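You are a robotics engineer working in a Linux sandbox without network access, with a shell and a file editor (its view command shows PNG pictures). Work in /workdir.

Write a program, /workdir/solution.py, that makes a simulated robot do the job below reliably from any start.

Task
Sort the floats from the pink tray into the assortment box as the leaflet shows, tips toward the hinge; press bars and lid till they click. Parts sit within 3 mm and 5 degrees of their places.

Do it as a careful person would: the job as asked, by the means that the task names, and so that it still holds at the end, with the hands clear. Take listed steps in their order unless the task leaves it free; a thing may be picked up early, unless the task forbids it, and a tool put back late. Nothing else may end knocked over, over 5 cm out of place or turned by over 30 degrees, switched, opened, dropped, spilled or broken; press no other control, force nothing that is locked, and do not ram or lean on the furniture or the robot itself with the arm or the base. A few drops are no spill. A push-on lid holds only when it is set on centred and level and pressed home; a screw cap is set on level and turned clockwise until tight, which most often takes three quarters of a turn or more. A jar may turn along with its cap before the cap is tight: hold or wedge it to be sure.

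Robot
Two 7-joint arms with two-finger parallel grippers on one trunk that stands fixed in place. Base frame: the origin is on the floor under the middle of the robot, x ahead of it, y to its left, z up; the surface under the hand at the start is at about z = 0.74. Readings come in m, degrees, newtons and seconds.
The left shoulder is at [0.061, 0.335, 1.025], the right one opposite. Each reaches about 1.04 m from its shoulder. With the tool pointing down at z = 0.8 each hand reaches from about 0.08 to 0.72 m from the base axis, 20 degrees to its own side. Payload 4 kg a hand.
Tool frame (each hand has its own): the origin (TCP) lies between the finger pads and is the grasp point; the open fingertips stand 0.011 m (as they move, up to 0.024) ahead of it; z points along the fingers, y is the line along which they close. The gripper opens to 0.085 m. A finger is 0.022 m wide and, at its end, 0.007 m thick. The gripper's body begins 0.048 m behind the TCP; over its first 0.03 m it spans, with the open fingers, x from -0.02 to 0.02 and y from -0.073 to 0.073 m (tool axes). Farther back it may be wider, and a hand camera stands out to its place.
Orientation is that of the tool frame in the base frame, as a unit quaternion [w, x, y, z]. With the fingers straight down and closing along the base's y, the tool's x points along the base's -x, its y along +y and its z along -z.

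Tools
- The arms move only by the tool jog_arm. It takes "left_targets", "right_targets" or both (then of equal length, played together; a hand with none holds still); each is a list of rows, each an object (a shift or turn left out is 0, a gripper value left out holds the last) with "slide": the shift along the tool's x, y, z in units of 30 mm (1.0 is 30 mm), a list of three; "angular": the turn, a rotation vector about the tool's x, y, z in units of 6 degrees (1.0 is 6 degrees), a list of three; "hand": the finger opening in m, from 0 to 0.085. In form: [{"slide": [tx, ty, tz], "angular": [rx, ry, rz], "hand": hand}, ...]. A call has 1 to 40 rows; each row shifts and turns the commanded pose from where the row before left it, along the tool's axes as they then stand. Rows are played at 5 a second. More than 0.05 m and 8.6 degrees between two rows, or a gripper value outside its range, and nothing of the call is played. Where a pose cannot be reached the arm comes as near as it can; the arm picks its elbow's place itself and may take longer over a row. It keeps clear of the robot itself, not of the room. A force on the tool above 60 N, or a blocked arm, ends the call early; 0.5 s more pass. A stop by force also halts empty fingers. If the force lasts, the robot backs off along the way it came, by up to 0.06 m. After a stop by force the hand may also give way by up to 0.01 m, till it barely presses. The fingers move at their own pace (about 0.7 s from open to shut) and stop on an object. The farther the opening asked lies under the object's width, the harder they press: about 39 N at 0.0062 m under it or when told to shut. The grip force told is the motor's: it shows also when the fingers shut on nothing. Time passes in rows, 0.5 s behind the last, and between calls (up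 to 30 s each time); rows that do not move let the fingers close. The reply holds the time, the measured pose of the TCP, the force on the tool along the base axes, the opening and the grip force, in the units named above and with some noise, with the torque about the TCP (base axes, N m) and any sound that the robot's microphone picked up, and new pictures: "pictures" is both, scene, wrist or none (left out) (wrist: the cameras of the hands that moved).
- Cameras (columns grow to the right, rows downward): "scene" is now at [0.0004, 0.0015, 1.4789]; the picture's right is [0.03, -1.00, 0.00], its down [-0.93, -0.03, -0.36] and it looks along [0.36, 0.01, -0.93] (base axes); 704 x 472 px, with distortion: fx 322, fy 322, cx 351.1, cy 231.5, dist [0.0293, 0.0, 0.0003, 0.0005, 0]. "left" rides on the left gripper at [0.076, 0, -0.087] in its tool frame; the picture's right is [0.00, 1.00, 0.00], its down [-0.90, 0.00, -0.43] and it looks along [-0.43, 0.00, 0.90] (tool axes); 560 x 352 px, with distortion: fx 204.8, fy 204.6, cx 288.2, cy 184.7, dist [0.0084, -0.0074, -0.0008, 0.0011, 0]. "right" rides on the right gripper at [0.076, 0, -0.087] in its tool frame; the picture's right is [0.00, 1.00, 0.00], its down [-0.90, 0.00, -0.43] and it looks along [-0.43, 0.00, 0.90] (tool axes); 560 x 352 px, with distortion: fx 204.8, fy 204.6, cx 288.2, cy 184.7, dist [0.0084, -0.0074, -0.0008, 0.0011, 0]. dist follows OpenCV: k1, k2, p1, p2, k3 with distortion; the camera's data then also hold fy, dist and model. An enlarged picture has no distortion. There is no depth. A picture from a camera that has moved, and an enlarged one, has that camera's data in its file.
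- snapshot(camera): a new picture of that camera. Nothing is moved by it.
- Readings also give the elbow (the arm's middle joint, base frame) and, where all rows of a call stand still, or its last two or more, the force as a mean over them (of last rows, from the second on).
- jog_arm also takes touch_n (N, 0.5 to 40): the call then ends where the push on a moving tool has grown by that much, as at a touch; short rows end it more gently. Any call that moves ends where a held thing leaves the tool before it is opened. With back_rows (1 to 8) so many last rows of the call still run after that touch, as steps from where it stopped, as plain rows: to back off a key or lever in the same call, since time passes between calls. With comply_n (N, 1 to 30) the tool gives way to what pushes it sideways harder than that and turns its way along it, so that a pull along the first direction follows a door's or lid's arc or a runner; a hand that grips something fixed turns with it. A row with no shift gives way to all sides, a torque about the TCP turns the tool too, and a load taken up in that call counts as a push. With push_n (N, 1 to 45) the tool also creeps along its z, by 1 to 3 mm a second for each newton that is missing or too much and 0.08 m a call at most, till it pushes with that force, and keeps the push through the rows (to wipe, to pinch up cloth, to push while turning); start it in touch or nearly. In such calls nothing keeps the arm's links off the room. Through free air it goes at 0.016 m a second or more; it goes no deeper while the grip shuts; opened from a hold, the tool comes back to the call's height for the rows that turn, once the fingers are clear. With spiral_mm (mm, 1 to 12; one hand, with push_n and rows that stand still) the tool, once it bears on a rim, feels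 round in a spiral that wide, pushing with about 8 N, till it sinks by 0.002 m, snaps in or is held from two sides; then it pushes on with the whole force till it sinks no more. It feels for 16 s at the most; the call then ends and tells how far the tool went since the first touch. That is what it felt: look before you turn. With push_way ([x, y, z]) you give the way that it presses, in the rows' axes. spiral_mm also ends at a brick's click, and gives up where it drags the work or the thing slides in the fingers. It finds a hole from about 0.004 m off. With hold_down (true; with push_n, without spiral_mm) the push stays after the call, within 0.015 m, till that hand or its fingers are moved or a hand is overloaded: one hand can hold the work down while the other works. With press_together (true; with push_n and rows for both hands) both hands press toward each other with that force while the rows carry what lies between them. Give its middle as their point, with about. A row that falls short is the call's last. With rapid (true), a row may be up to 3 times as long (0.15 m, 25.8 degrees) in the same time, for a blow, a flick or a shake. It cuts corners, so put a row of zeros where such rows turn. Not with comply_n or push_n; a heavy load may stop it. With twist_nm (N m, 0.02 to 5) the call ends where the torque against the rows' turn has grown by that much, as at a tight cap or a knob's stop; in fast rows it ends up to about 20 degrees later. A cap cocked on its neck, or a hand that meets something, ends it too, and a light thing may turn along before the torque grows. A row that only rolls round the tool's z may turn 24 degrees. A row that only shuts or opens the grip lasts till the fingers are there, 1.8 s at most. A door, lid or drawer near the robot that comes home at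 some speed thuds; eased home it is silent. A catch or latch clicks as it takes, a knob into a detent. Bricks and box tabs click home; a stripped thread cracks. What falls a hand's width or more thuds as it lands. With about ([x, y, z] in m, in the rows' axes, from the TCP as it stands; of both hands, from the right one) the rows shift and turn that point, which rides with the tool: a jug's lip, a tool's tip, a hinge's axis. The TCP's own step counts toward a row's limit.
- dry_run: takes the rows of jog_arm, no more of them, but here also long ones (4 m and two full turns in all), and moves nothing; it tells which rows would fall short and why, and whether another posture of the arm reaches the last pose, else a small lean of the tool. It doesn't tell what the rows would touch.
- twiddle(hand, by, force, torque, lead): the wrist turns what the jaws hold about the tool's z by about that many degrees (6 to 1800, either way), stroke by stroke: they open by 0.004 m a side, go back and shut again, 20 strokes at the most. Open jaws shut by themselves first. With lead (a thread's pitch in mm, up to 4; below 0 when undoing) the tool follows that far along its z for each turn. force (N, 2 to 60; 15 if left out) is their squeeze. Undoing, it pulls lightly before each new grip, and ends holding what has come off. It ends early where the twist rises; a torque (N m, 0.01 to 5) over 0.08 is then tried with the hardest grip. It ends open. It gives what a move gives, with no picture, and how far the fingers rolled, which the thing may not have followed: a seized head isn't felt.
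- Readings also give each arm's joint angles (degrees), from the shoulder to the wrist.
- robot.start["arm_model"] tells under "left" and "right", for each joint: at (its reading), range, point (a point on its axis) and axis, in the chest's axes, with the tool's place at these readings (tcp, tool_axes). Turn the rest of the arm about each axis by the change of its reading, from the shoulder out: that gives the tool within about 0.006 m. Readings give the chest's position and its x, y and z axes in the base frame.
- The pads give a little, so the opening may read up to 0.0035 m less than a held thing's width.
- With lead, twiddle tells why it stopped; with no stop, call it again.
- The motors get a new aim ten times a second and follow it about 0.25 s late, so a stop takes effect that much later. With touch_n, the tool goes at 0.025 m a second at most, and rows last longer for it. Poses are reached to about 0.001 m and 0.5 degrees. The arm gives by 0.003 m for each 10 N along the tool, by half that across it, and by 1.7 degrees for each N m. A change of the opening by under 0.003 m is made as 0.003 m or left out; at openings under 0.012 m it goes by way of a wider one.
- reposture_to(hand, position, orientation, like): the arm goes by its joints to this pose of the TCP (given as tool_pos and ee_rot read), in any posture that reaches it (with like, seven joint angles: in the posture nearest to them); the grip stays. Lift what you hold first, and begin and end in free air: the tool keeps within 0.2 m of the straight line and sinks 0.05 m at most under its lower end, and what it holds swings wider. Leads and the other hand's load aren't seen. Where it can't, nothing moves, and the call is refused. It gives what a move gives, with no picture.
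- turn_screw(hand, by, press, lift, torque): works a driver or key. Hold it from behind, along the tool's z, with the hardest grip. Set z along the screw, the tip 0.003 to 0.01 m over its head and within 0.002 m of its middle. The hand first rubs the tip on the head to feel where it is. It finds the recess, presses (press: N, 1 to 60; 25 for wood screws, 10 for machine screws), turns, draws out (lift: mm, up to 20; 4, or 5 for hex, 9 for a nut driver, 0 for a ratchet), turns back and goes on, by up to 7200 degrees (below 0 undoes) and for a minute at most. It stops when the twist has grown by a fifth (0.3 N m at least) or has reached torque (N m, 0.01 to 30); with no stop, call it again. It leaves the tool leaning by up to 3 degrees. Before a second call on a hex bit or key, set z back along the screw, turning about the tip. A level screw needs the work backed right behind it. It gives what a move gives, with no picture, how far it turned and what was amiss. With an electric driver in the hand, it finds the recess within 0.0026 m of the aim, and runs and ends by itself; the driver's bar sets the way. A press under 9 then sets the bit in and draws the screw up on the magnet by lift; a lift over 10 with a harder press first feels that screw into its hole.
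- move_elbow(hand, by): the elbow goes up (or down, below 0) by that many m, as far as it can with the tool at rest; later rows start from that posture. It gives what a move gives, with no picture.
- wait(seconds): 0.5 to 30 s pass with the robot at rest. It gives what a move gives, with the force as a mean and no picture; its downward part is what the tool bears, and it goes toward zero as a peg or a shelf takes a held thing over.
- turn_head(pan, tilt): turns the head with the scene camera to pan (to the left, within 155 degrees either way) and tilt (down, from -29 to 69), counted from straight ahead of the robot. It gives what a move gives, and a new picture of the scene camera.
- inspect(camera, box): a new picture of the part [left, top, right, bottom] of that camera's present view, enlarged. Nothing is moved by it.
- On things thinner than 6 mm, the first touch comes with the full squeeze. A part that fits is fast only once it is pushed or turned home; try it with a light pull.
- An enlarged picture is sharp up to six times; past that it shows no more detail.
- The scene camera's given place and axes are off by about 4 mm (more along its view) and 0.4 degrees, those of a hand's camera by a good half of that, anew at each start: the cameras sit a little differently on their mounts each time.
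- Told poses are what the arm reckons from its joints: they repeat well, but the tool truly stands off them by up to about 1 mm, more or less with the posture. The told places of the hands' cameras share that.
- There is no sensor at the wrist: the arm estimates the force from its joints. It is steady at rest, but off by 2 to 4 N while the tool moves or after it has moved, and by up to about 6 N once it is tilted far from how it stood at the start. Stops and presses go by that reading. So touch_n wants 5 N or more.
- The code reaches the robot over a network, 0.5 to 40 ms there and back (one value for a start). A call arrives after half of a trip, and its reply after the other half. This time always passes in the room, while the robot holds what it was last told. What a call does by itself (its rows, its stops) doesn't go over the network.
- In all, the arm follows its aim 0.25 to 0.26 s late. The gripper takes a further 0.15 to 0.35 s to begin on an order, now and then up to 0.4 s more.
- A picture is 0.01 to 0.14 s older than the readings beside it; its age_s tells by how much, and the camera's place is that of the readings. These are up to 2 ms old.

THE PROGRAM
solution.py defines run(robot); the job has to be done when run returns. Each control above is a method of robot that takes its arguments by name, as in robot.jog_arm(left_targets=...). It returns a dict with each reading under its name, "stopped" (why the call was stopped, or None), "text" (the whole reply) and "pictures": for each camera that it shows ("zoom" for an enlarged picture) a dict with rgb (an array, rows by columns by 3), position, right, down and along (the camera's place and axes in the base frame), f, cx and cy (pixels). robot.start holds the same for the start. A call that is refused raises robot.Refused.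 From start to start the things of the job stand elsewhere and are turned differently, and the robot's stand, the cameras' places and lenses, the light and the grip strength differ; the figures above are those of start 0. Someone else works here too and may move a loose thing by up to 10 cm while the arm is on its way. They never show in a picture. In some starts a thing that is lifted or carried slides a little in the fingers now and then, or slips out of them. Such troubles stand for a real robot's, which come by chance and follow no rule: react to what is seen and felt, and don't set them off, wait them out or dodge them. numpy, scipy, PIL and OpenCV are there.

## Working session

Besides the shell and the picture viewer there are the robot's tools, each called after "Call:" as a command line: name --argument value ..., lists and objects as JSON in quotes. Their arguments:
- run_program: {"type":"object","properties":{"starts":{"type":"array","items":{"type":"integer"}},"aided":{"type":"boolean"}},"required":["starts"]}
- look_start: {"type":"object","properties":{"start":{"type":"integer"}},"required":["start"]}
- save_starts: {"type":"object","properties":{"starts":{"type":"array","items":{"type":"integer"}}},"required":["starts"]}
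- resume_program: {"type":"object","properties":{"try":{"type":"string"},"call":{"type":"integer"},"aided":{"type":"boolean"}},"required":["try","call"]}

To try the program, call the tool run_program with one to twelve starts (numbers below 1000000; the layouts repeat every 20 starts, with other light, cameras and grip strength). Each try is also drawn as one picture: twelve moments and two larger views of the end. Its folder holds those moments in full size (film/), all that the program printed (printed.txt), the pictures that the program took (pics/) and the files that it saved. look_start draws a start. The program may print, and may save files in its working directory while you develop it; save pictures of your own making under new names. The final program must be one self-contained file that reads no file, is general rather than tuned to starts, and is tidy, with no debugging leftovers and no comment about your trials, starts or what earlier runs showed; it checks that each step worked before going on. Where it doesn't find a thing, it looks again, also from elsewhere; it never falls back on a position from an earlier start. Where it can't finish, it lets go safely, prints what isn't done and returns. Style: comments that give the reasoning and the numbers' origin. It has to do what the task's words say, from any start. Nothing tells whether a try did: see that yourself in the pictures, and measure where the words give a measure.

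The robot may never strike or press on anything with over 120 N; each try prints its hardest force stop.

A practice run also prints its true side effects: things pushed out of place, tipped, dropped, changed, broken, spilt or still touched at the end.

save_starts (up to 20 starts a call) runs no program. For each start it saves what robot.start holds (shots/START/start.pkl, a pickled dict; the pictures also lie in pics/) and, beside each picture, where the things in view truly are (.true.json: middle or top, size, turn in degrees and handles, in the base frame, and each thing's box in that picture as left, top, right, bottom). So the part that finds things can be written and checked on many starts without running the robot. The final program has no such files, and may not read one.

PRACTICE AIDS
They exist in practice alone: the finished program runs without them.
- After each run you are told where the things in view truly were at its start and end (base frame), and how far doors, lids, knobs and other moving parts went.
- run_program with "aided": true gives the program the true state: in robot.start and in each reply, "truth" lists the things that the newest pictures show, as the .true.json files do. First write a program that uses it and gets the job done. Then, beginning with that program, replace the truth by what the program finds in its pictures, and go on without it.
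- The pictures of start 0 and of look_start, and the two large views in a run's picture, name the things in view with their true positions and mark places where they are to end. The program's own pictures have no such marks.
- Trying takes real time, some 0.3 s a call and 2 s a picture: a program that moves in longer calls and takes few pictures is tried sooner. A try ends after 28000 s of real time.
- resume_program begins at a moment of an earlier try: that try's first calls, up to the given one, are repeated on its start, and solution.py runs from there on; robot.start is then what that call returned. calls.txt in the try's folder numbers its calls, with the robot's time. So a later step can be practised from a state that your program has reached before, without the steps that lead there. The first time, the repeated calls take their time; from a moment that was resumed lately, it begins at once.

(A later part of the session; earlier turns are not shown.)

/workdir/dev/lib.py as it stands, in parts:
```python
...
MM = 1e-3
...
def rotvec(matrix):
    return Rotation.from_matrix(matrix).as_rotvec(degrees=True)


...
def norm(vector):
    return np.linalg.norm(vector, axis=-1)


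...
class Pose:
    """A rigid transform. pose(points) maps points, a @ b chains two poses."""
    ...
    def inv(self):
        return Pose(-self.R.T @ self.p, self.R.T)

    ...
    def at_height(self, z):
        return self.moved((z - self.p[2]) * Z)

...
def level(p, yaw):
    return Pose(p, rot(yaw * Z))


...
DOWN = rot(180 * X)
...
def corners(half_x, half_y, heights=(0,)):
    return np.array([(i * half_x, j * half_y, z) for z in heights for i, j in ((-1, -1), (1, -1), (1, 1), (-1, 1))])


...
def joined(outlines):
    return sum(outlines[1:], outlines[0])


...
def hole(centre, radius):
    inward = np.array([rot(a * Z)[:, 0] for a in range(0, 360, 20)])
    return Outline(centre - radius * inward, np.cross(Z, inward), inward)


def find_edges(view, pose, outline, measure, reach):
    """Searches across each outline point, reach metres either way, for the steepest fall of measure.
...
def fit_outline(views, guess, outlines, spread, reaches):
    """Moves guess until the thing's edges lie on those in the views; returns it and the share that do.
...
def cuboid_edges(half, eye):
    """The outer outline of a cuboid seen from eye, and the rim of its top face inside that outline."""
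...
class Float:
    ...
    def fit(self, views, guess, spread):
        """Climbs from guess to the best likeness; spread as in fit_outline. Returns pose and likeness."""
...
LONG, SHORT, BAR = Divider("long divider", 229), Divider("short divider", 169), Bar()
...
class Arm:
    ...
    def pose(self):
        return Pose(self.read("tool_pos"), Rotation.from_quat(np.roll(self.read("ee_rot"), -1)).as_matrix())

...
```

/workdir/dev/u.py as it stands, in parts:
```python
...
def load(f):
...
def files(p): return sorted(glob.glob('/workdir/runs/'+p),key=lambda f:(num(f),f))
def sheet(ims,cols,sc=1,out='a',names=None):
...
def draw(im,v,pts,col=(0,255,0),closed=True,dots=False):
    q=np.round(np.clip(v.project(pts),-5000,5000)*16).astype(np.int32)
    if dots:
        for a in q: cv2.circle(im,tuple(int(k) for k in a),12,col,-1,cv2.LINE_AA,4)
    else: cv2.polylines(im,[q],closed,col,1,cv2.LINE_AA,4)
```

View /workdir/pics/a.png

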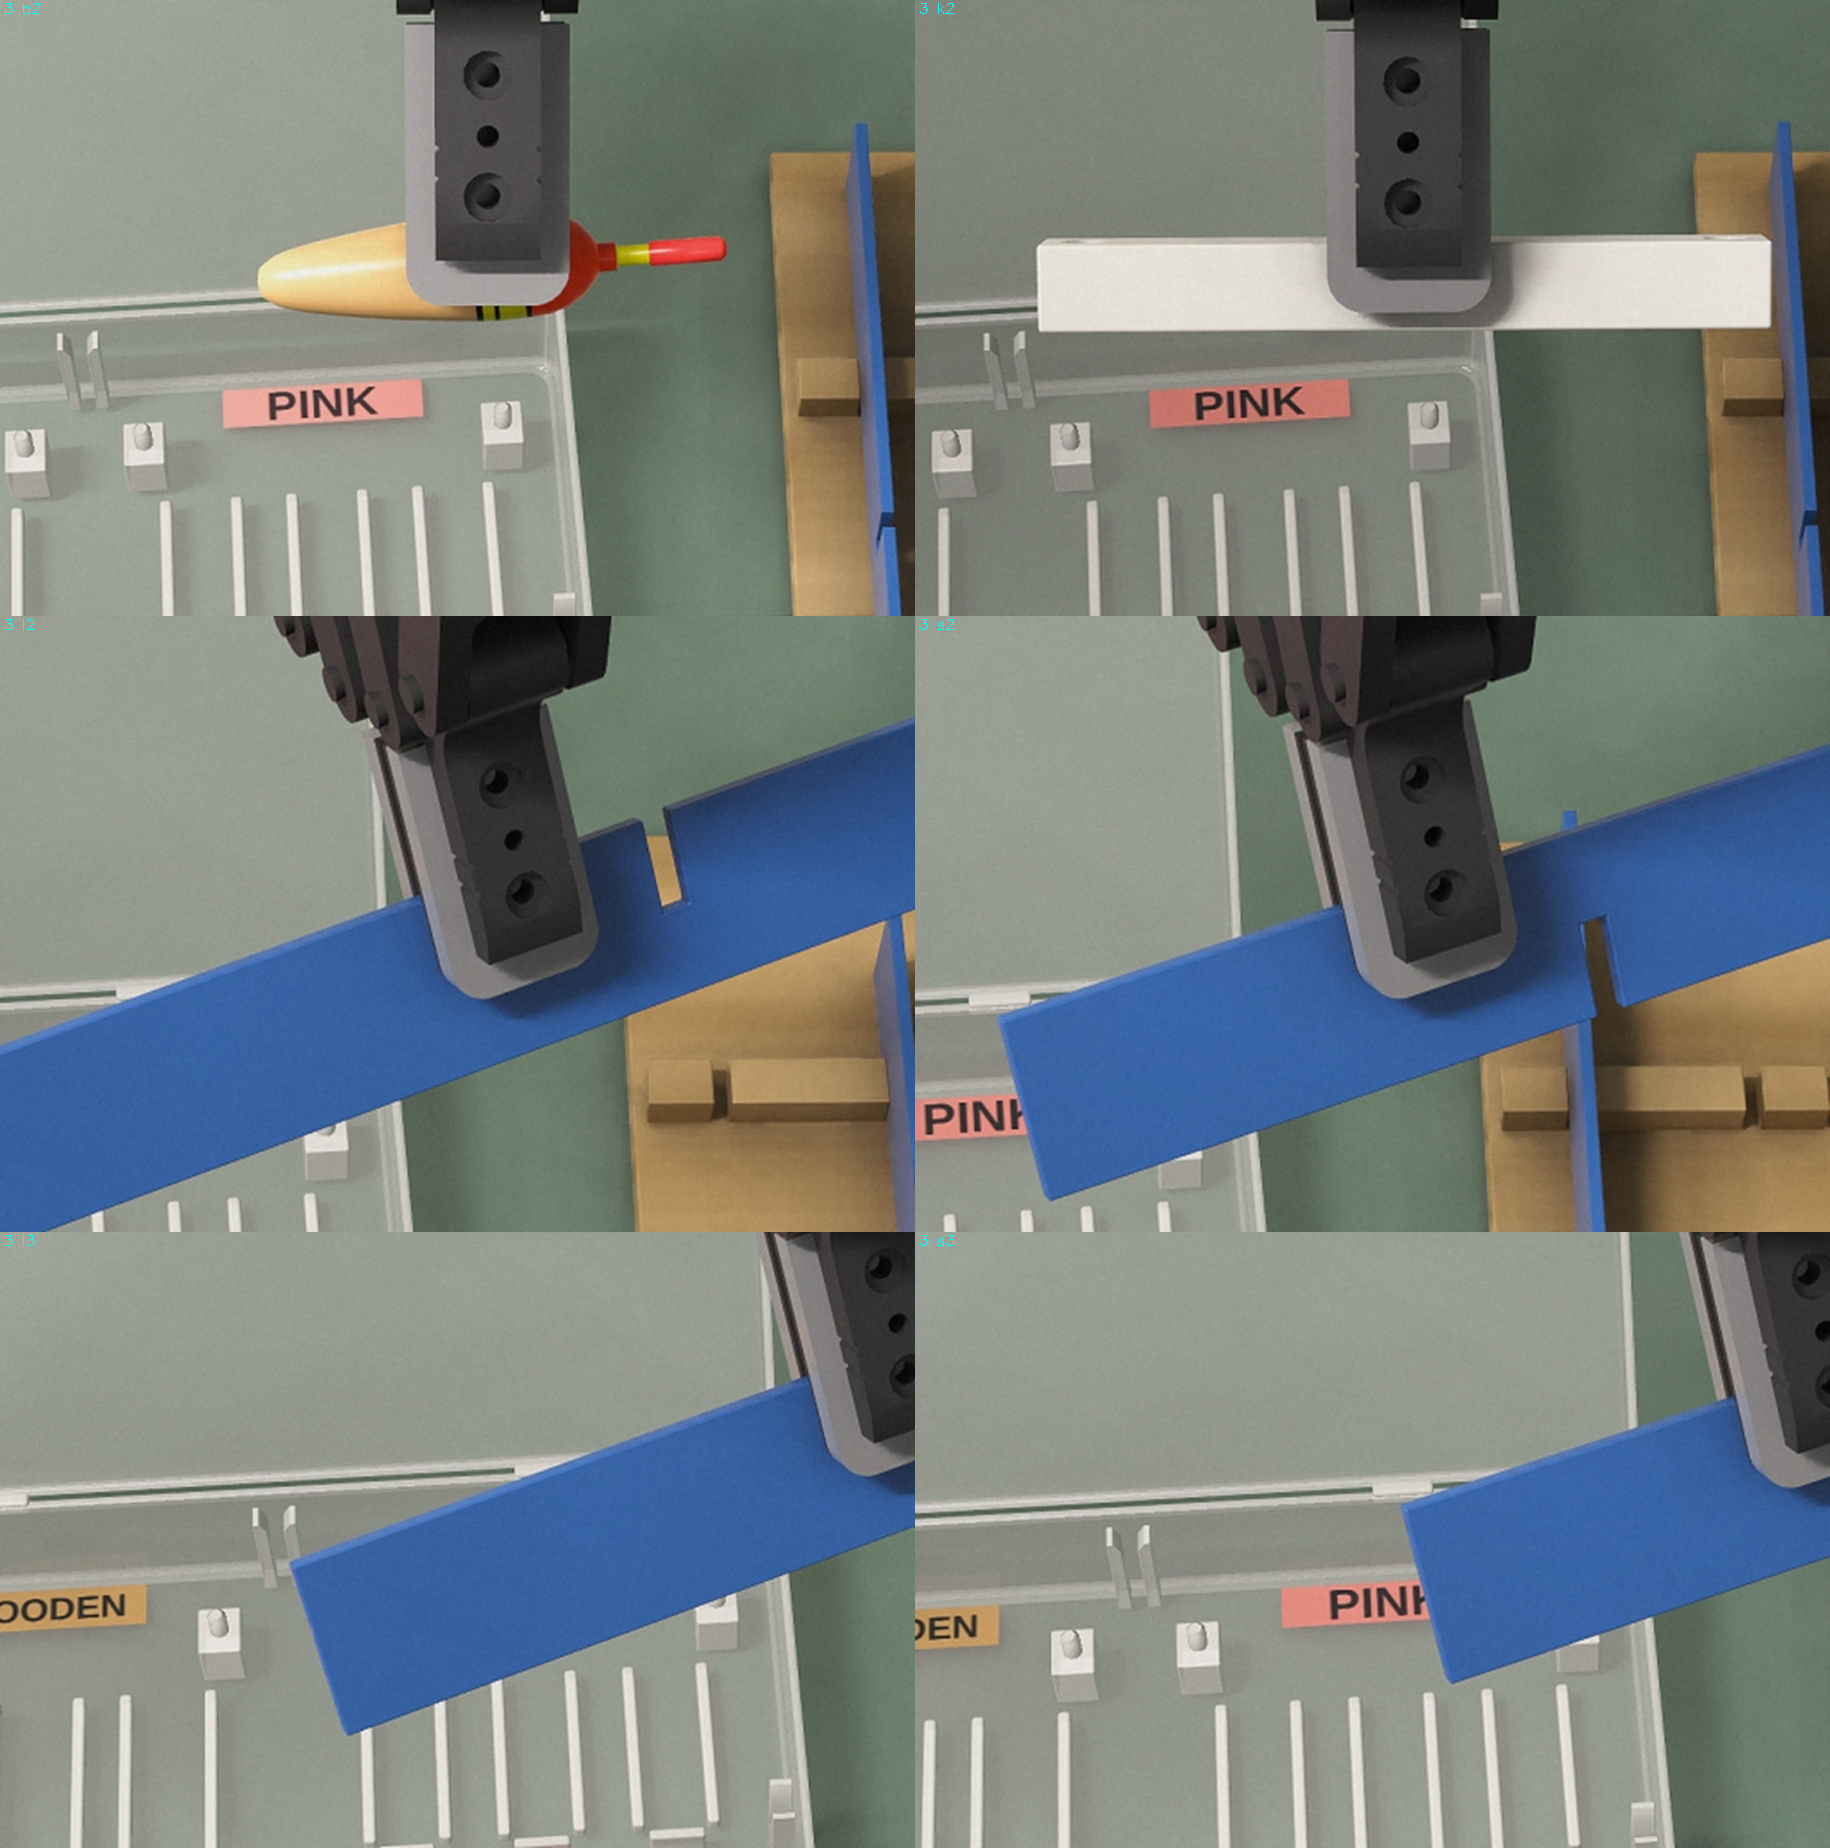

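```bash
cd /workdir/dev && cat > t7.py <<'EOF'
from u import *
def sameness(rgb): return -norm(rgb-rgb[:,:1])/16
def plane(v,pose,px,axis,val):
    d=np.c_[(px-v.centre)/v.focal,np.ones(len(px))]@v.pose.R.T@pose.R; e=pose.inv()(v.pose.p)
    return (e+d*((val-e[axis])/d[:,axis])[:,None])/MM
v=load('../runs/012_start3/k2.pkl'); print(v.focal,v.size)
print(plane(v,v.tool,(np.array([[1038.5,245],[1039.5,331],[1770.5,241],[1770,326]])-(915,0))/1.3,1,-.006))
def O(eye,reach):
    outer,inner=cuboid_edges(BAR.half,eye)
    o=[(joined(outer),sameness)]
    if reach<=2: o+=[(joined([hole(c,2.5*MM) for c in BAR.holes]),brightness)]
    return o
def rep(v,q,ref):
    outer,inner=cuboid_edges(BAR.half,q.inv()(v.pose.p)); m=''
    for o in outer:
        g,px,_=find_edges(v,q,o,sameness,.7*MM)
        if g.sum()<3: continue
        P=plane(v,ref,px[g],2,o.points[0,2]); a=1-np.abs(o.along[0]).argmax()
        m+=' %s%+d:%.2f'%('xy'[a],o.points[0,2]/MM,np.median(P[:,a]))
    for c in BAR.holes:
        o=hole(c,2.5*MM); g,px,_=find_edges(v,q,o,sameness,.7*MM)
        if g.sum()<8: continue
        P=plane(v,ref,px[g],2,.006)[:,:2]
        r=least_squares(lambda x:norm(P-x[:2])-x[2],[*P.mean(0),2.5],loss='cauchy',f_scale=.1).x; m+=' h%s'%r
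    print(m)
for f in files('010*/b[03]0.pkl'):
    w=load(f); g=level(w.fit.p,w.fit.yaw).at_height(.754)
    q,s=fit_outline([w],w.fit,O,[2,2,3,.1,3,2],[4,2,1,.5,.4]); rep(w,q,g)
for n in '01':
    v=load(f'../runs/012_start3/k{n}.pkl'); g=v.tool@Pose([0,0,.0219],DOWN)
    q,s=fit_outline([v],g,O,[2,.3,2,.1,2,.3],[4,2,1,.5,.4]); print((v.tool.inv()@q).p/MM,rotvec(g.R.T@q.R),v.focal,(v.tool.inv()@v.pose).p/MM); rep(v,q,g)
im=cv2.resize(v.rgb,None,fx=3,fy=3,interpolation=cv2.INTER_CUBIC).clip(0,255).astype(np.uint8); v.focal=v.focal*3; v.centre=v.centre*3+1
for s in (-1,1): draw(im,v,v.tool(np.array([[11,s*5.95,-13.5],[11,s*5.95,24],[11,s*13.5,24],[11,s*13.5,-13.5]])*MM))
draw(im,v,g(corners(.05,.006,(.006,))),(255,0,0))
sheet([im[:,600:1100]],1,1)
EOF
python3 t7.py
```

```text
[2681.7 2681.7] [704 474]
[[ 47.88  -6.    17.12]
 [ 47.95  -6.    28.92]
 [-52.27  -6.    16.88]
 [-52.36  -6.    28.54]]
 y-6:-5.68 y+6:5.57 x+6:-49.15 x+6:50.08 h[-43.16  -0.17   2.75] h[44.21 -0.43  2.71]
 y-6:-6.10 y+6:5.62 x+6:-49.14 x+6:50.07 h[-43.15  -0.09   2.72] h[44.18 -0.38  2.69]
 y-6:-5.77 y+6:5.96 x+6:-49.49 x+6:49.43 h[-43.66  -0.09   2.62] h[43.56  0.05  2.58]
 y-6:-5.94 y+6:5.84 x+6:-49.06 x+6:49.84 h[-43.3   -0.1    2.62] h[43.89 -0.1   2.61]
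[-3.15  0.08 24.89] [-0.   -1.99  0.23] [429. 429.] [ 76.27  -1.46 -89.83]
 y+6:-5.84 y+6:5.84 x+6:-47.74 x-6:47.33 h[-41.84  -0.06   2.62]
[-3.45  0.13 25.71] [ 0.   -1.14  0.07] [429. 429.] [ 76.27  -1.46 -89.83]
 y+6:-5.89 y+6:5.76 x-6:47.36 h[-41.86  -0.07   2.63]
```

View /workdir/pics/a.png

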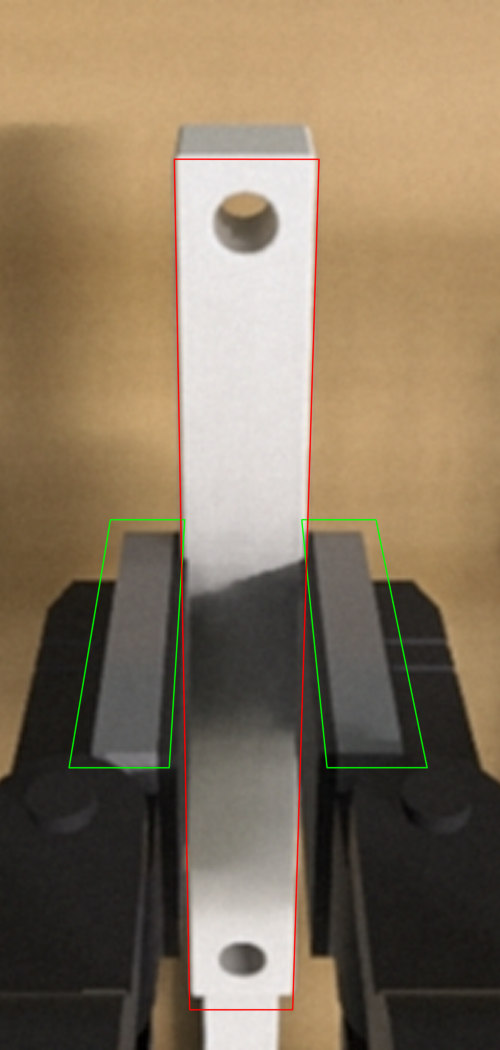

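```bash
cd /workdir && ls . src dev runs && cat mk.sh && wc -l src/*.py && cat src/10_geometry.py src/20_view.py src/30_fit.py
```

```text
.:
__pycache__
dev
mk.sh
mont.py
pics
runs
shots
solution.py
src
start0

dev:
ba.py
base.py
collect.py
e1.py
e2.py
e3.py
e4.py
ecommon.py
good.pkl
he.pkl
hook.py
lib.py
mo.py
sh.py
stitch.py
t1.py
t2.py
t3.py
t4.py
t5.py
t6.py
t7.py
t8.py
u.py
vis.py

runs:
002_start1
003_start6
004_start6
005_start0
006_start11
007_start0
007_start1
007_start10
007_start13
007_start14
007_start15
007_start19
007_start2
007_start3
007_start4
007_start7
007_start8
008_start0
009_start0
009_start2
009_start3
010_start0
010_start3
011_start2
011_start4
012_start3

src:
10_geometry.py
20_view.py
30_fit.py
35_colour.py
40_parts.py
50_arm.py
#!/bin/bash
# mk.sh [extra files]: build solution.py from src plus extras
cd /workdir; cat src/*.py > dev/lib.py; cat src/*.py "$@" > solution.py; python3 -m py_compile solution.py
   70 src/10_geometry.py
   41 src/20_view.py
  110 src/30_fit.py
   54 src/35_colour.py
  189 src/40_parts.py
  160 src/50_arm.py
  624 total
import cv2
import numpy as np
from scipy.ndimage import gaussian_filter1d
from scipy.optimize import least_squares
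from scipy.spatial.transform import Rotation

MM = 1e-3
X, Y, Z = np.eye(3)
TABLE = 0.74


# ---------------------------------------------------------------- poses

def rot(vector):
    """Rotation matrix of a rotation vector in degrees."""
    return cv2.Rodrigues(np.radians(np.asarray(vector, float)))[0]


def rotvec(matrix):
    return Rotation.from_matrix(matrix).as_rotvec(degrees=True)


def wrap(angle, period=360):
    return (angle + period / 2) % period - period / 2


def heading(vector):
    return np.degrees(np.arctan2(vector[1], vector[0]))


def norm(vector):
    return np.linalg.norm(vector, axis=-1)


def unit(vector):
    return vector / norm(vector)[..., None]


class Pose:
    """A rigid transform. pose(points) maps points, a @ b chains two poses."""

    def __init__(self, p=(0, 0, 0), R=np.eye(3)):
        self.p, self.R = np.array(p, float), np.array(R, float)

    def __call__(self, points):
        return np.asarray(points) @ self.R.T + self.p

    def __matmul__(self, other):
        return Pose(self(other.p), self.R @ other.R)

    def inv(self):
        return Pose(-self.R.T @ self.p, self.R.T)

    def moved(self, shift):
        return Pose(self.p + shift, self.R)

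    def at_height(self, z):
        return self.moved((z - self.p[2]) * Z)

    @property
    def yaw(self):
        return heading(self.R[:, 0])


def level(p, yaw):
    return Pose(p, rot(yaw * Z))


# Fingers down, the tool's x (the camera's side) along the x of the parent frame.
DOWN = rot(180 * X)


# ---------------------------------------------------------------- pictures

class View:
    """A picture with the pose and lens of its camera."""

    def __init__(self, picture):
        u, _, v = np.linalg.svd(np.array([picture[k] for k in ("right", "down", "along")], float).T)
        self.pose = Pose(picture["position"], u @ v)
        self.rgb = np.asarray(picture["rgb"], np.float32)
        self.focal = np.array([picture["f"], picture.get("fy", picture["f"])])
        self.centre = np.array([picture["cx"], picture["cy"]]) - 0.5  # told from a pixel's corner
        self.size = np.array(self.rgb.shape[1::-1])

    def project(self, points, pose=None):
        """Pixels of base-frame points. Only enlarged pictures are measured: they have no distortion."""
        q = (pose or self.pose).inv()(points)
        return q[..., :2] / np.maximum(q[..., 2:], MM) * self.focal + self.centre

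    def shows(self, points):
        pixels = self.project(points)
        return ((pixels > 1) & (pixels < self.size - 2)).all(-1)

    def sample(self, points):
        """Colours where a grid of points appears; black outside the picture."""
        return self.at(self.project(points))

    def at(self, pixels):
        return cv2.remap(self.rgb, np.clip(pixels, -9, 9999).astype(np.float32), None, cv2.INTER_LINEAR)

    def window(self, points, pose):
        """The part of the picture that holds these points with the camera at pose."""
        pixels = self.project(points, pose)
        low = np.clip(pixels.min(0) - 3, 0, self.size - 40)
        high = np.clip(pixels.max(0) + 3, low + 40, self.size)
        return [int(v) for v in (*low, *high)]


def corners(half_x, half_y, heights=(0,)):
    return np.array([(i * half_x, j * half_y, z) for z in heights for i, j in ((-1, -1), (1, -1), (1, 1), (-1, 1))])


# ---------------------------------------------------------------- fitting outlines

class Outline:
    """Points along a thing's edges, in its own frame, with the edge's direction and the way out."""

    def __init__(self, points, along, outward):
        self.points, self.along, self.outward = (np.array(a, float) for a in (points, along, outward))

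    def __add__(self, other):
        return Outline(np.r_[self.points, other.points], np.r_[self.along, other.along],
                       np.r_[self.outward, other.outward])

    def placed(self, pose):
        return Outline(pose(self.points), self.along @ pose.R.T, self.outward @ pose.R.T)


def segment(a, b, outward, spacing=2 * MM):
    """A straight edge; its last 1.5 mm at each end are left out, as corners are blurred."""
    a, b = np.array(a, float), np.array(b, float)
    along, count = unit(b - a), int(np.clip(norm(b - a) / spacing, 6, 24))
    trim = min(1.5 * MM, 0.3 * norm(b - a))
    return Outline(np.linspace(a + trim * along, b - trim * along, count), [along] * count, [outward] * count)


def joined(outlines):
    return sum(outlines[1:], outlines[0])


def rectangle(centre, half_x, half_y):
    c = centre + corners(half_x, half_y)
    return joined([segment(c[i], c[(i + 1) % 4], out) for i, out in enumerate((-Y, X, Y, -X))])


def hole(centre, radius):
    inward = np.array([rot(a * Z)[:, 0] for a in range(0, 360, 20)])
    return Outline(centre - radius * inward, np.cross(Z, inward), inward)


def find_edges(view, pose, outline, measure, reach):
    """Searches across each outline point, reach metres either way, for the steepest fall of measure.

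    Returns which points had one, their pixels and the picture directions searched.
    """
    edge = outline.placed(pose)
    pixels = view.project(edge.points)
    along = unit(view.project(edge.points + 0.1 * MM * edge.along) - pixels + 1e-9)
    across = along[:, ::-1] * (1, -1)
    across *= np.sign(((view.project(edge.points + 0.1 * MM * edge.outward) - pixels) * across).sum(1))[:, None]
    span = reach * view.focal[0] / norm(edge.points - view.pose.p) + 2
    offsets = np.linspace(-1, 1, 49) * span[:, None]
    probes = pixels[:, None] + offsets[..., None] * across[:, None]
    profile = measure(view.at(probes))
    fall = -gaussian_filter1d(profile, 1.5, axis=1, order=1, mode="nearest")
    rows, peak = np.arange(len(fall)), fall[:, 1:-1].argmax(1) + 1
    before, top, after = (fall[rows, peak + k] for k in (-1, 0, 1))
    shift = offsets[rows, peak] + span / 24 * np.clip((before - after) / (2 * (before + after) - 4 * top - 1e-9), -1, 1)
    found = pixels + shift[:, None] * across
    sides = measure(view.at(found[:, None] + np.array([-2.5, 2.5])[:, None] * across[:, None]))
    inside = ((probes > 0) & (probes < view.size - 1)).all((1, 2))
    return inside & (sides[:, 0] - sides[:, 1] > 1) & (peak > 1) & (peak < 47), found, across


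def nudged(pose, change):
    """pose shifted (mm) and turned (degrees) in its own axes."""
    return pose @ Pose(change[:3] * MM, rot(change[3:]))


def fit_outline(views, guess, outlines, spread, reaches):
    """Moves guess until the thing's edges lie on those in the views; returns it and the share that do.

    outlines(eye, reach) gives (outline, measure) pairs for a camera at eye in the thing's frame. spread
    tells how far guess may be off (mm and degrees, in its own axes). Hidden edges drop out as outliers.
    """
    spread, change, share = np.array(spread, float), np.zeros(6), 0.0
    for reach in reaches:
        pose, matches, total = nudged(guess, change * spread), [], 0
        for view in views:
            for outline, measure in outlines(pose.inv()(view.pose.p), reach):
                good, pixels, across = find_edges(view, pose, outline, measure, reach * MM)
                # Matches count in full up to a fifth of the reach, and always up to 0.4 pixels.
                scale = max(0.4, 0.2 * reach * MM * view.focal[0] / norm(pose.p - view.pose.p))
                matches.append((view, outline.points[good], pixels[good], across[good] / scale))
                total += len(good)

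        def misses(trial):
            moved = nudged(guess, trial * spread)
            return np.concatenate([((v.project(moved(p)) - q) * n).sum(1) for v, p, q, n in matches])

        for _ in range(6):
            miss = misses(change)
            slope = np.array([(misses(change + 1e-3 * e) - miss) / 1e-3 for e in np.eye(6)])
            weighted = slope / (1 + miss ** 2) ** 1.5
            change -= np.linalg.solve(weighted @ slope.T + np.eye(6), weighted @ miss + change)
        share = (np.abs(misses(change)) < 2).sum() / total
    return nudged(guess, change * spread), share


# Measures for find_edges, scaled so that a fall of 1 stands clear of the pictures' grain.
def colourfulness(rgb):
    return np.ptp(rgb, axis=-1) / 22


def brightness(rgb):
    return rgb.min(-1) / 14


def darkness(rgb):
    return -rgb.max(-1) / 25
```

```bash
cd /workdir && cat src/35_colour.py src/40_parts.py
```

```text
# ---------------------------------------------------------------- finding things by colour

def ramp(value, zero, one):
    return np.clip((value - zero) / (one - zero), 0, 1)


def colours(rgb):
    """How well each pixel fits each named colour, 0 to 1. The bands are wide, as light and cast vary."""
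    hue, strength, value = cv2.split(cv2.cvtColor(rgb / 255, cv2.COLOR_RGB2HSV))
    lit = ramp(strength * value, 0.03, 0.08)

    def band(middle, half, least):
        return ramp(np.abs(wrap(hue - middle)), half + 4, half - 4) * ramp(strength, least - 0.08, least + 0.08) * lit

    return {"red": band(6, 19, 0.3), "yellow": band(66, 21, 0.3), "tan": band(34, 22, 0.17),
            "blue": band(224, 16, 0.48), "magenta": band(328, 18, 0.45),
            "white": ramp(strength, 0.28, 0.16) * ramp(value, 0.45, 0.65),
            "black": ramp(value, 0.48, 0.32) * ramp(strength * value, 0.24, 0.14)}


class Plan:
    """A view laid flat on a level plane round centre, with cells of the given size."""

    def __init__(self, view, centre, half, cell):
        self.cell, self.origin = cell, centre - (*half, 0)
        i, j = np.mgrid[:int(2 * half[0] / cell), :int(2 * half[1] / cell)]
        self.points = self.origin + np.stack([i, j, 0 * i], -1) * cell
        self.rgb = view.sample(self.points)
        self.maps = colours(self.rgb)

    def disc(self, diameter):
        return cv2.getStructuringElement(cv2.MORPH_ELLIPSE, (int(diameter / self.cell) | 1,) * 2)

    def match(self, pattern, yaws, least, apart, most=8):
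        """Level poses where a pattern of (x, y, map, weight) scores best; its first point must be in view."""
        xy, weights = np.array([p[:2] for p in pattern]), np.array([p[3] for p in pattern], float)
        weights /= weights[weights > 0].sum()
        pad = int(2 * norm(xy).max() / self.cell) + 2
        maps = {name: np.pad(self.maps[name], pad) for name in {p[2] for p in pattern}}
        rows, columns = np.nonzero(maps[pattern[0][2]] > 0.4)
        scores = np.zeros((len(yaws), len(rows)), np.float32)
        for score, yaw in zip(scores, yaws):
            steps = np.rint((xy - xy[0]) @ rot(yaw * Z)[:2, :2].T / self.cell).astype(int)
            for (i, j), point, weight in zip(steps, pattern, weights):
                score += weight * maps[point[2]][rows + i, columns + j]
        best, found = scores.max(0), []
        while len(found) < most and best.max(initial=0) > least:
            k = best.argmax()
            anchor = level(self.points[rows[k] - pad, columns[k] - pad], yaws[scores[:, k].argmax()])
            found.append(anchor @ Pose((*-xy[0], 0)))
            best[np.hypot(rows - rows[k], columns - columns[k]) * self.cell < apart] = 0
        return found


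# ---------------------------------------------------------------- the parts
# Sizes are measured on the parts; each frame sits in the part's middle, x along it, z up when in place.

def cuboid_edges(half, eye):
    """The outer outline of a cuboid seen from eye, and the rim of its top face inside that outline."""
    outer, inner, axes = [], [], np.eye(3)
    for a, b, c in ((0, 1, 2), (1, 0, 2), (2, 0, 1)):
        for i, j in ((-1, -1), (-1, 1), (1, -1), (1, 1)):
            middle = i * half[b] * axes[b] + j * half[c] * axes[c]
            ends = middle - half[a] * axes[a], middle + half[a] * axes[a]
            sees_b, sees_c = i * eye[b] > half[b], j * eye[c] > half[c]
            if sees_b != sees_c and abs(unit(eye - middle)[a]) < 0.9:
                outer.append(segment(*ends, i * axes[b] + j * axes[c]))
            elif sees_b and sees_c and c == 2 and j == 1:
                inner.append(segment(*ends, i * axes[b]))
    return outer, inner


def blueness(rgb):
    return (rgb[..., 2] - rgb[..., :2].max(-1)) / (rgb.max(-1) + 25) / 0.12


class Divider:
    """A blue strip, 3 mm thick and 27 mm high, notched in the middle to cross the other one."""

    def __init__(self, name, length):
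        self.name, self.half = name, np.array([length / 2, 1.5, 13.5]) * MM

    def outlines(self, eye, reach):
        return [(joined(cuboid_edges(self.half, eye)[0]), blueness)]

    def spot(self, view, centre, half):
        """Rough poses: blue streaks about as long as this divider."""
        plan, found = Plan(view, centre, half, MM), []
        mask = cv2.morphologyEx(np.uint8(plan.maps["blue"] > 0.5), cv2.MORPH_CLOSE, plan.disc(7 * MM))
        for contour in cv2.findContours(mask, cv2.RETR_EXTERNAL, cv2.CHAIN_APPROX_NONE)[0]:
            points = plan.points[contour[:, 0, 1], contour[:, 0, 0]]
            if len(points) > 100:
                axis = np.linalg.eigh(np.cov(points.T))[1][:, -1]
                if abs(np.ptp(points @ axis) - 2 * self.half[0] - 0.01) < 0.028:
                    found.append(level((points.max(0) + points.min(0)) / 2, heading(axis)))
        return found


class Bar:
    """A white keeper bar, 100 by 12 by 12 mm, with a 5 mm hole near each end."""

    name = "keeper bar"
    half = np.array([50, 6, 6]) * MM
    holes = np.array([(-43.75, 0, 6), (43.75, 0, 6)]) * MM

    def outlines(self, eye, reach):
        outer, inner = cuboid_edges(self.half, eye)
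        details = inner + [hole(c, 2.5 * MM) for c in self.holes] if reach <= 2 else []
        return [(joined(outer + details), brightness)]

    def holes_show(self, view, pose):
        """Whether the top face has dark holes: it has none when the bar lies on its side."""
        rims = np.array([hole(c, 1.5 * MM).points for c in self.holes])
        dark = np.percentile(view.sample(pose(rims)).min(-1), 30, axis=1)
        face = np.median(view.sample(pose(rims * (0.85, 1, 1))).min(-1), axis=1)
        return bool(np.any(dark < 0.65 * face))

    def spot(self, view, centre, half):
        """Rough poses: bright things wider than the box's thin rims and narrower than tub or leaflet."""
        plan = Plan(view, centre, half, 1.5 * MM)
        grey = cv2.morphologyEx(plan.rgb.min(-1), cv2.MORPH_OPEN, plan.disc(7 * MM))
        ground = cv2.morphologyEx(grey, cv2.MORPH_OPEN, plan.disc(45 * MM))
        plan.maps["bar"] = ramp(grey - ground, 20, 60) * plan.maps["white"]
        pattern = [(x * MM, y * MM, "bar", weight) for y, weight in ((0, 1), (-3, 1), (3, 1), (-15, -0.7), (15, -0.7))
                   for x in (0, -12, 12, -24, 24, -36, 36, -42, 42, -47, 47)]
        pattern += [(s * x * MM, y * MM, "bar", -0.7) for x in (52, 56, 60, 66) for s in (-1, 1) for y in (-3, 0, 3)]
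        return plan.match(pattern, np.arange(0, 180, 3), 0.65, 0.02)


class Float:
    """A kind of float: a turned body with coloured bands; its x points to the tip."""

    def __init__(self, name, profile, bands, belly, tilt):
        self.name, self.belly, self.tilt = name, belly * MM, tilt
        s, r = np.array(profile, float).T
        self.radius, self.half = r.max() * MM, np.array([s[-1], r.max(), r.max()]) * MM
        run = np.r_[0, np.cumsum(np.hypot(np.diff(s), np.diff(r)))]
        s, r = (np.interp(np.arange(0.4, run[-1], 0.9), run, a) for a in (s, r))
        self.s, self.r = s * MM, r * MM
        self.normal = unit(np.c_[-np.gradient(r), np.gradient(s)])
        self.colour = np.array([next(c for end, c in bands if v < end) for v in s])

    def skin(self, eye):
        """Points on the side that faces eye and just beyond its outline, with their colours and signs."""
        sight = unit(eye)
        facing = unit(sight * (0, 1, 1))
        cosine = -self.normal[:, 0] * sight[0] / (self.normal[:, 1] * (facing @ sight))
        limb, points, names, signs = np.arccos(np.clip(cosine, -1, 1)), [], [], []
        for share, lift, sign in ((0.3, 0, 1), (1, -0.6 * MM, 1), (1, 0.7 * MM, -1), (1, 1.8 * MM, -0.5)):
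            keep = np.abs(cosine) < 1 if share == 1 else cosine < 0.7
            for angle in (share * limb[:, None], -share * limb[:, None]):
                radial = np.cos(angle) * facing + np.sin(angle) * np.cross(X, facing)
                s, r = (np.c_[self.s, self.r] + lift * self.normal).T
                points.append((s[:, None] * X + r[:, None] * radial)[keep])
                names.append(self.colour[keep])
                signs.append(np.full(keep.sum(), sign))
        return np.concatenate(points), np.concatenate(names), np.concatenate(signs)

    def likeness(self, view, poses):
        """For each pose, how well the colours fit inside the outline and end at it: 1 at best."""
        points, names, signs = self.skin(poses[0].inv()(view.pose.p))
        maps = colours(view.sample(np.array([pose(points) for pose in poses])))
        # White and black also occur round a float, in the box and in shadows, so they count inside only.
        signs = np.where(np.isin(names, ("white", "black")), np.maximum(signs, 0), signs)
        return sum(maps[name] @ (signs * (names == name)) for name in set(names)) / (signs > 0).sum()

    def fit(self, views, guess, spread):
        """Climbs from guess to the best likeness; spread as in fit_outline. Returns pose and likeness."""
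        spread, random = np.array(spread, float), np.random.default_rng(0)
        mean, scatter = np.zeros(6), np.eye(6)
        for _ in range(9):
            trials = np.r_[[mean], random.multivariate_normal(mean, scatter, 70)]
            poses = [nudged(guess, trial * spread) for trial in trials]
            scores = np.mean([self.likeness(view, poses) for view in views], 0)
            best = trials[np.argsort(scores - 0.004 * (trials ** 2).sum(1))[-12:]]
            scatter = 0.7 * (best - mean).T @ (best - mean) / len(best) + 0.15 * scatter
            mean = best.mean(0)
        return nudged(guess, mean * spread), scores.max()

    def lying(self, place, floor):
        """Its pose at rest on a floor of that height: on the belly, the tip a little raised."""
        belly = level(place(self.belly * X), place.yaw).at_height(floor + self.radius)
        return belly @ Pose(R=rot(-self.tilt * Y)) @ Pose(-self.belly * X)

    def spot(self, plan):
        order = sorted(range(1, len(self.s) - 1, 3), key=lambda k: abs(self.s[k] - self.belly - 6 * MM))
        pattern = [(self.s[k], side * (share * self.r[k] + out), self.colour[k], weight)
                   for share, out, weight in ((0.55, 0, 1), (1.2, 2.5 * MM, -0.5)) for k in order for side in (-1, 1)
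                   if weight > 0 or self.colour[k] in ("red", "yellow")]
        return plan.match(pattern, np.arange(0, 360, 6), 0.42, 0.012, 12)


# Profile as (place, radius) and bands as (end, colour) in mm; then the belly's place and the tilt at rest.
FLOATS = [
    Float("wooden float", [(-32.6, 0), (-31.5, 2.3), (-29, 3.7), (-22.5, 5.1), (-2.5, 7.3), (2.5, 7.6), (6.5, 7.3),
                           (10, 6), (13, 4.2), (15.3, 1.6), (31.6, 1.6), (32.6, 0)],
          [(-1, "tan"), (5.8, "yellow"), (17.5, "red"), (22.3, "yellow"), (99, "red")], 2.5, 4),
    Float("pink float", [(-32, 0), (-31, 2.3), (-27, 4.3), (-22, 5.6), (-18.5, 6.2), (7, 6.2), (11, 5.4), (14, 3.8),
                         (15.8, 1.6), (31, 1.6), (32, 0)],
          [(-18.7, "black"), (18.2, "red"), (22.2, "yellow"), (99, "red")], -4, 0),
    Float("lime float", [(-25.6, 0), (-24.5, 2.2), (-20, 4.6), (-15, 6), (-10, 6.6), (-5, 6.7), (0, 6.2), (5, 4.9),
                         (8.5, 3), (10, 1.6), (24.6, 1.5), (25.6, 0)],
          [(-15, "white"), (10, "yellow"), (12.7, "white"), (18.7, "yellow"), (99, "red")], -6, 4),
    Float("orange float", [(-23.2, 0), (-22, 1.8), (-16, 5), (-11, 7), (-6, 8.2), (-2.5, 8.5), (2, 7.8), (6, 5.6),
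                           (9, 1.6), (22.2, 1.6), (23.2, 0)],
          [(11.2, "red"), (14.5, "yellow"), (99, "red")], -2.5, 7),
]
LONG, SHORT, BAR = Divider("long divider", 229), Divider("short divider", 169), Bar()


def find_floats(view, centre, half):
    """All floats that lie near the level of centre, as (kind, pose, likeness), best first."""
    plan, found = Plan(view, centre + 7 * MM * Z, half, MM), []
    fits = [(kind, *kind.fit([view], kind.lying(place, centre[2]), (2, 1.5, 0, 0, 0, 4)))
            for kind in FLOATS for place in kind.spot(plan)]
    for kind, pose, score in sorted(fits, key=lambda fit: -fit[2]):
        spine = pose(kind.s[::4, None] * X)
        taken = [np.mean(norm(spine[:, None] - p(k.s[::4, None] * X)).min(1) < 5 * MM) for k, p, _ in found]
        if score > 0.45 and max(taken, default=0) < 0.35:
            found.append((kind, pose, score))
    return found


# ---------------------------------------------------------------- the box
# Its frame lies in the middle of its floor, x along the hinge, y toward it.

FLOOR = TABLE + 2.6 * MM
# The four sections in the order of FLOATS, as the leaflet and the printed labels have them.
SECTIONS = np.array([(-58.25, 43.25, 0), (58.25, 43.25, 0), (-58.25, -43.25, 0), (58.25, -43.25, 0)]) * MM
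LABELS = SECTIONS + 34.3 * MM * Y
LABEL_EDGES = joined([rectangle(centre, 25 * MM, 5.5 * MM) for centre in LABELS])


def spot_box(view, centre, half):
    plan = Plan(view, centre, half, 2 * MM)
    plan.maps = {name: cv2.dilate(m, plan.disc(6 * MM)) for name, m in plan.maps.items()}
    pattern = [(*(label[:2] + np.array([x, y]) * MM), colour, weight)
               for label, colour in zip(LABELS[[2, 0, 1, 3]], ("yellow", "tan", "red", "red"))
               for x, y, weight in [(x, y, 1) for x in (0, -11, 11, -23, 23) for y in (-4, 4)]
               + [(x, y, -1) for x, y in ((-33, 0), (33, 0), (-15, -14), (15, -14), (-15, 14), (15, 14))]]
    return plan.match(pattern, np.arange(0, 360, 2), 0.45, 0.02, 3)
```

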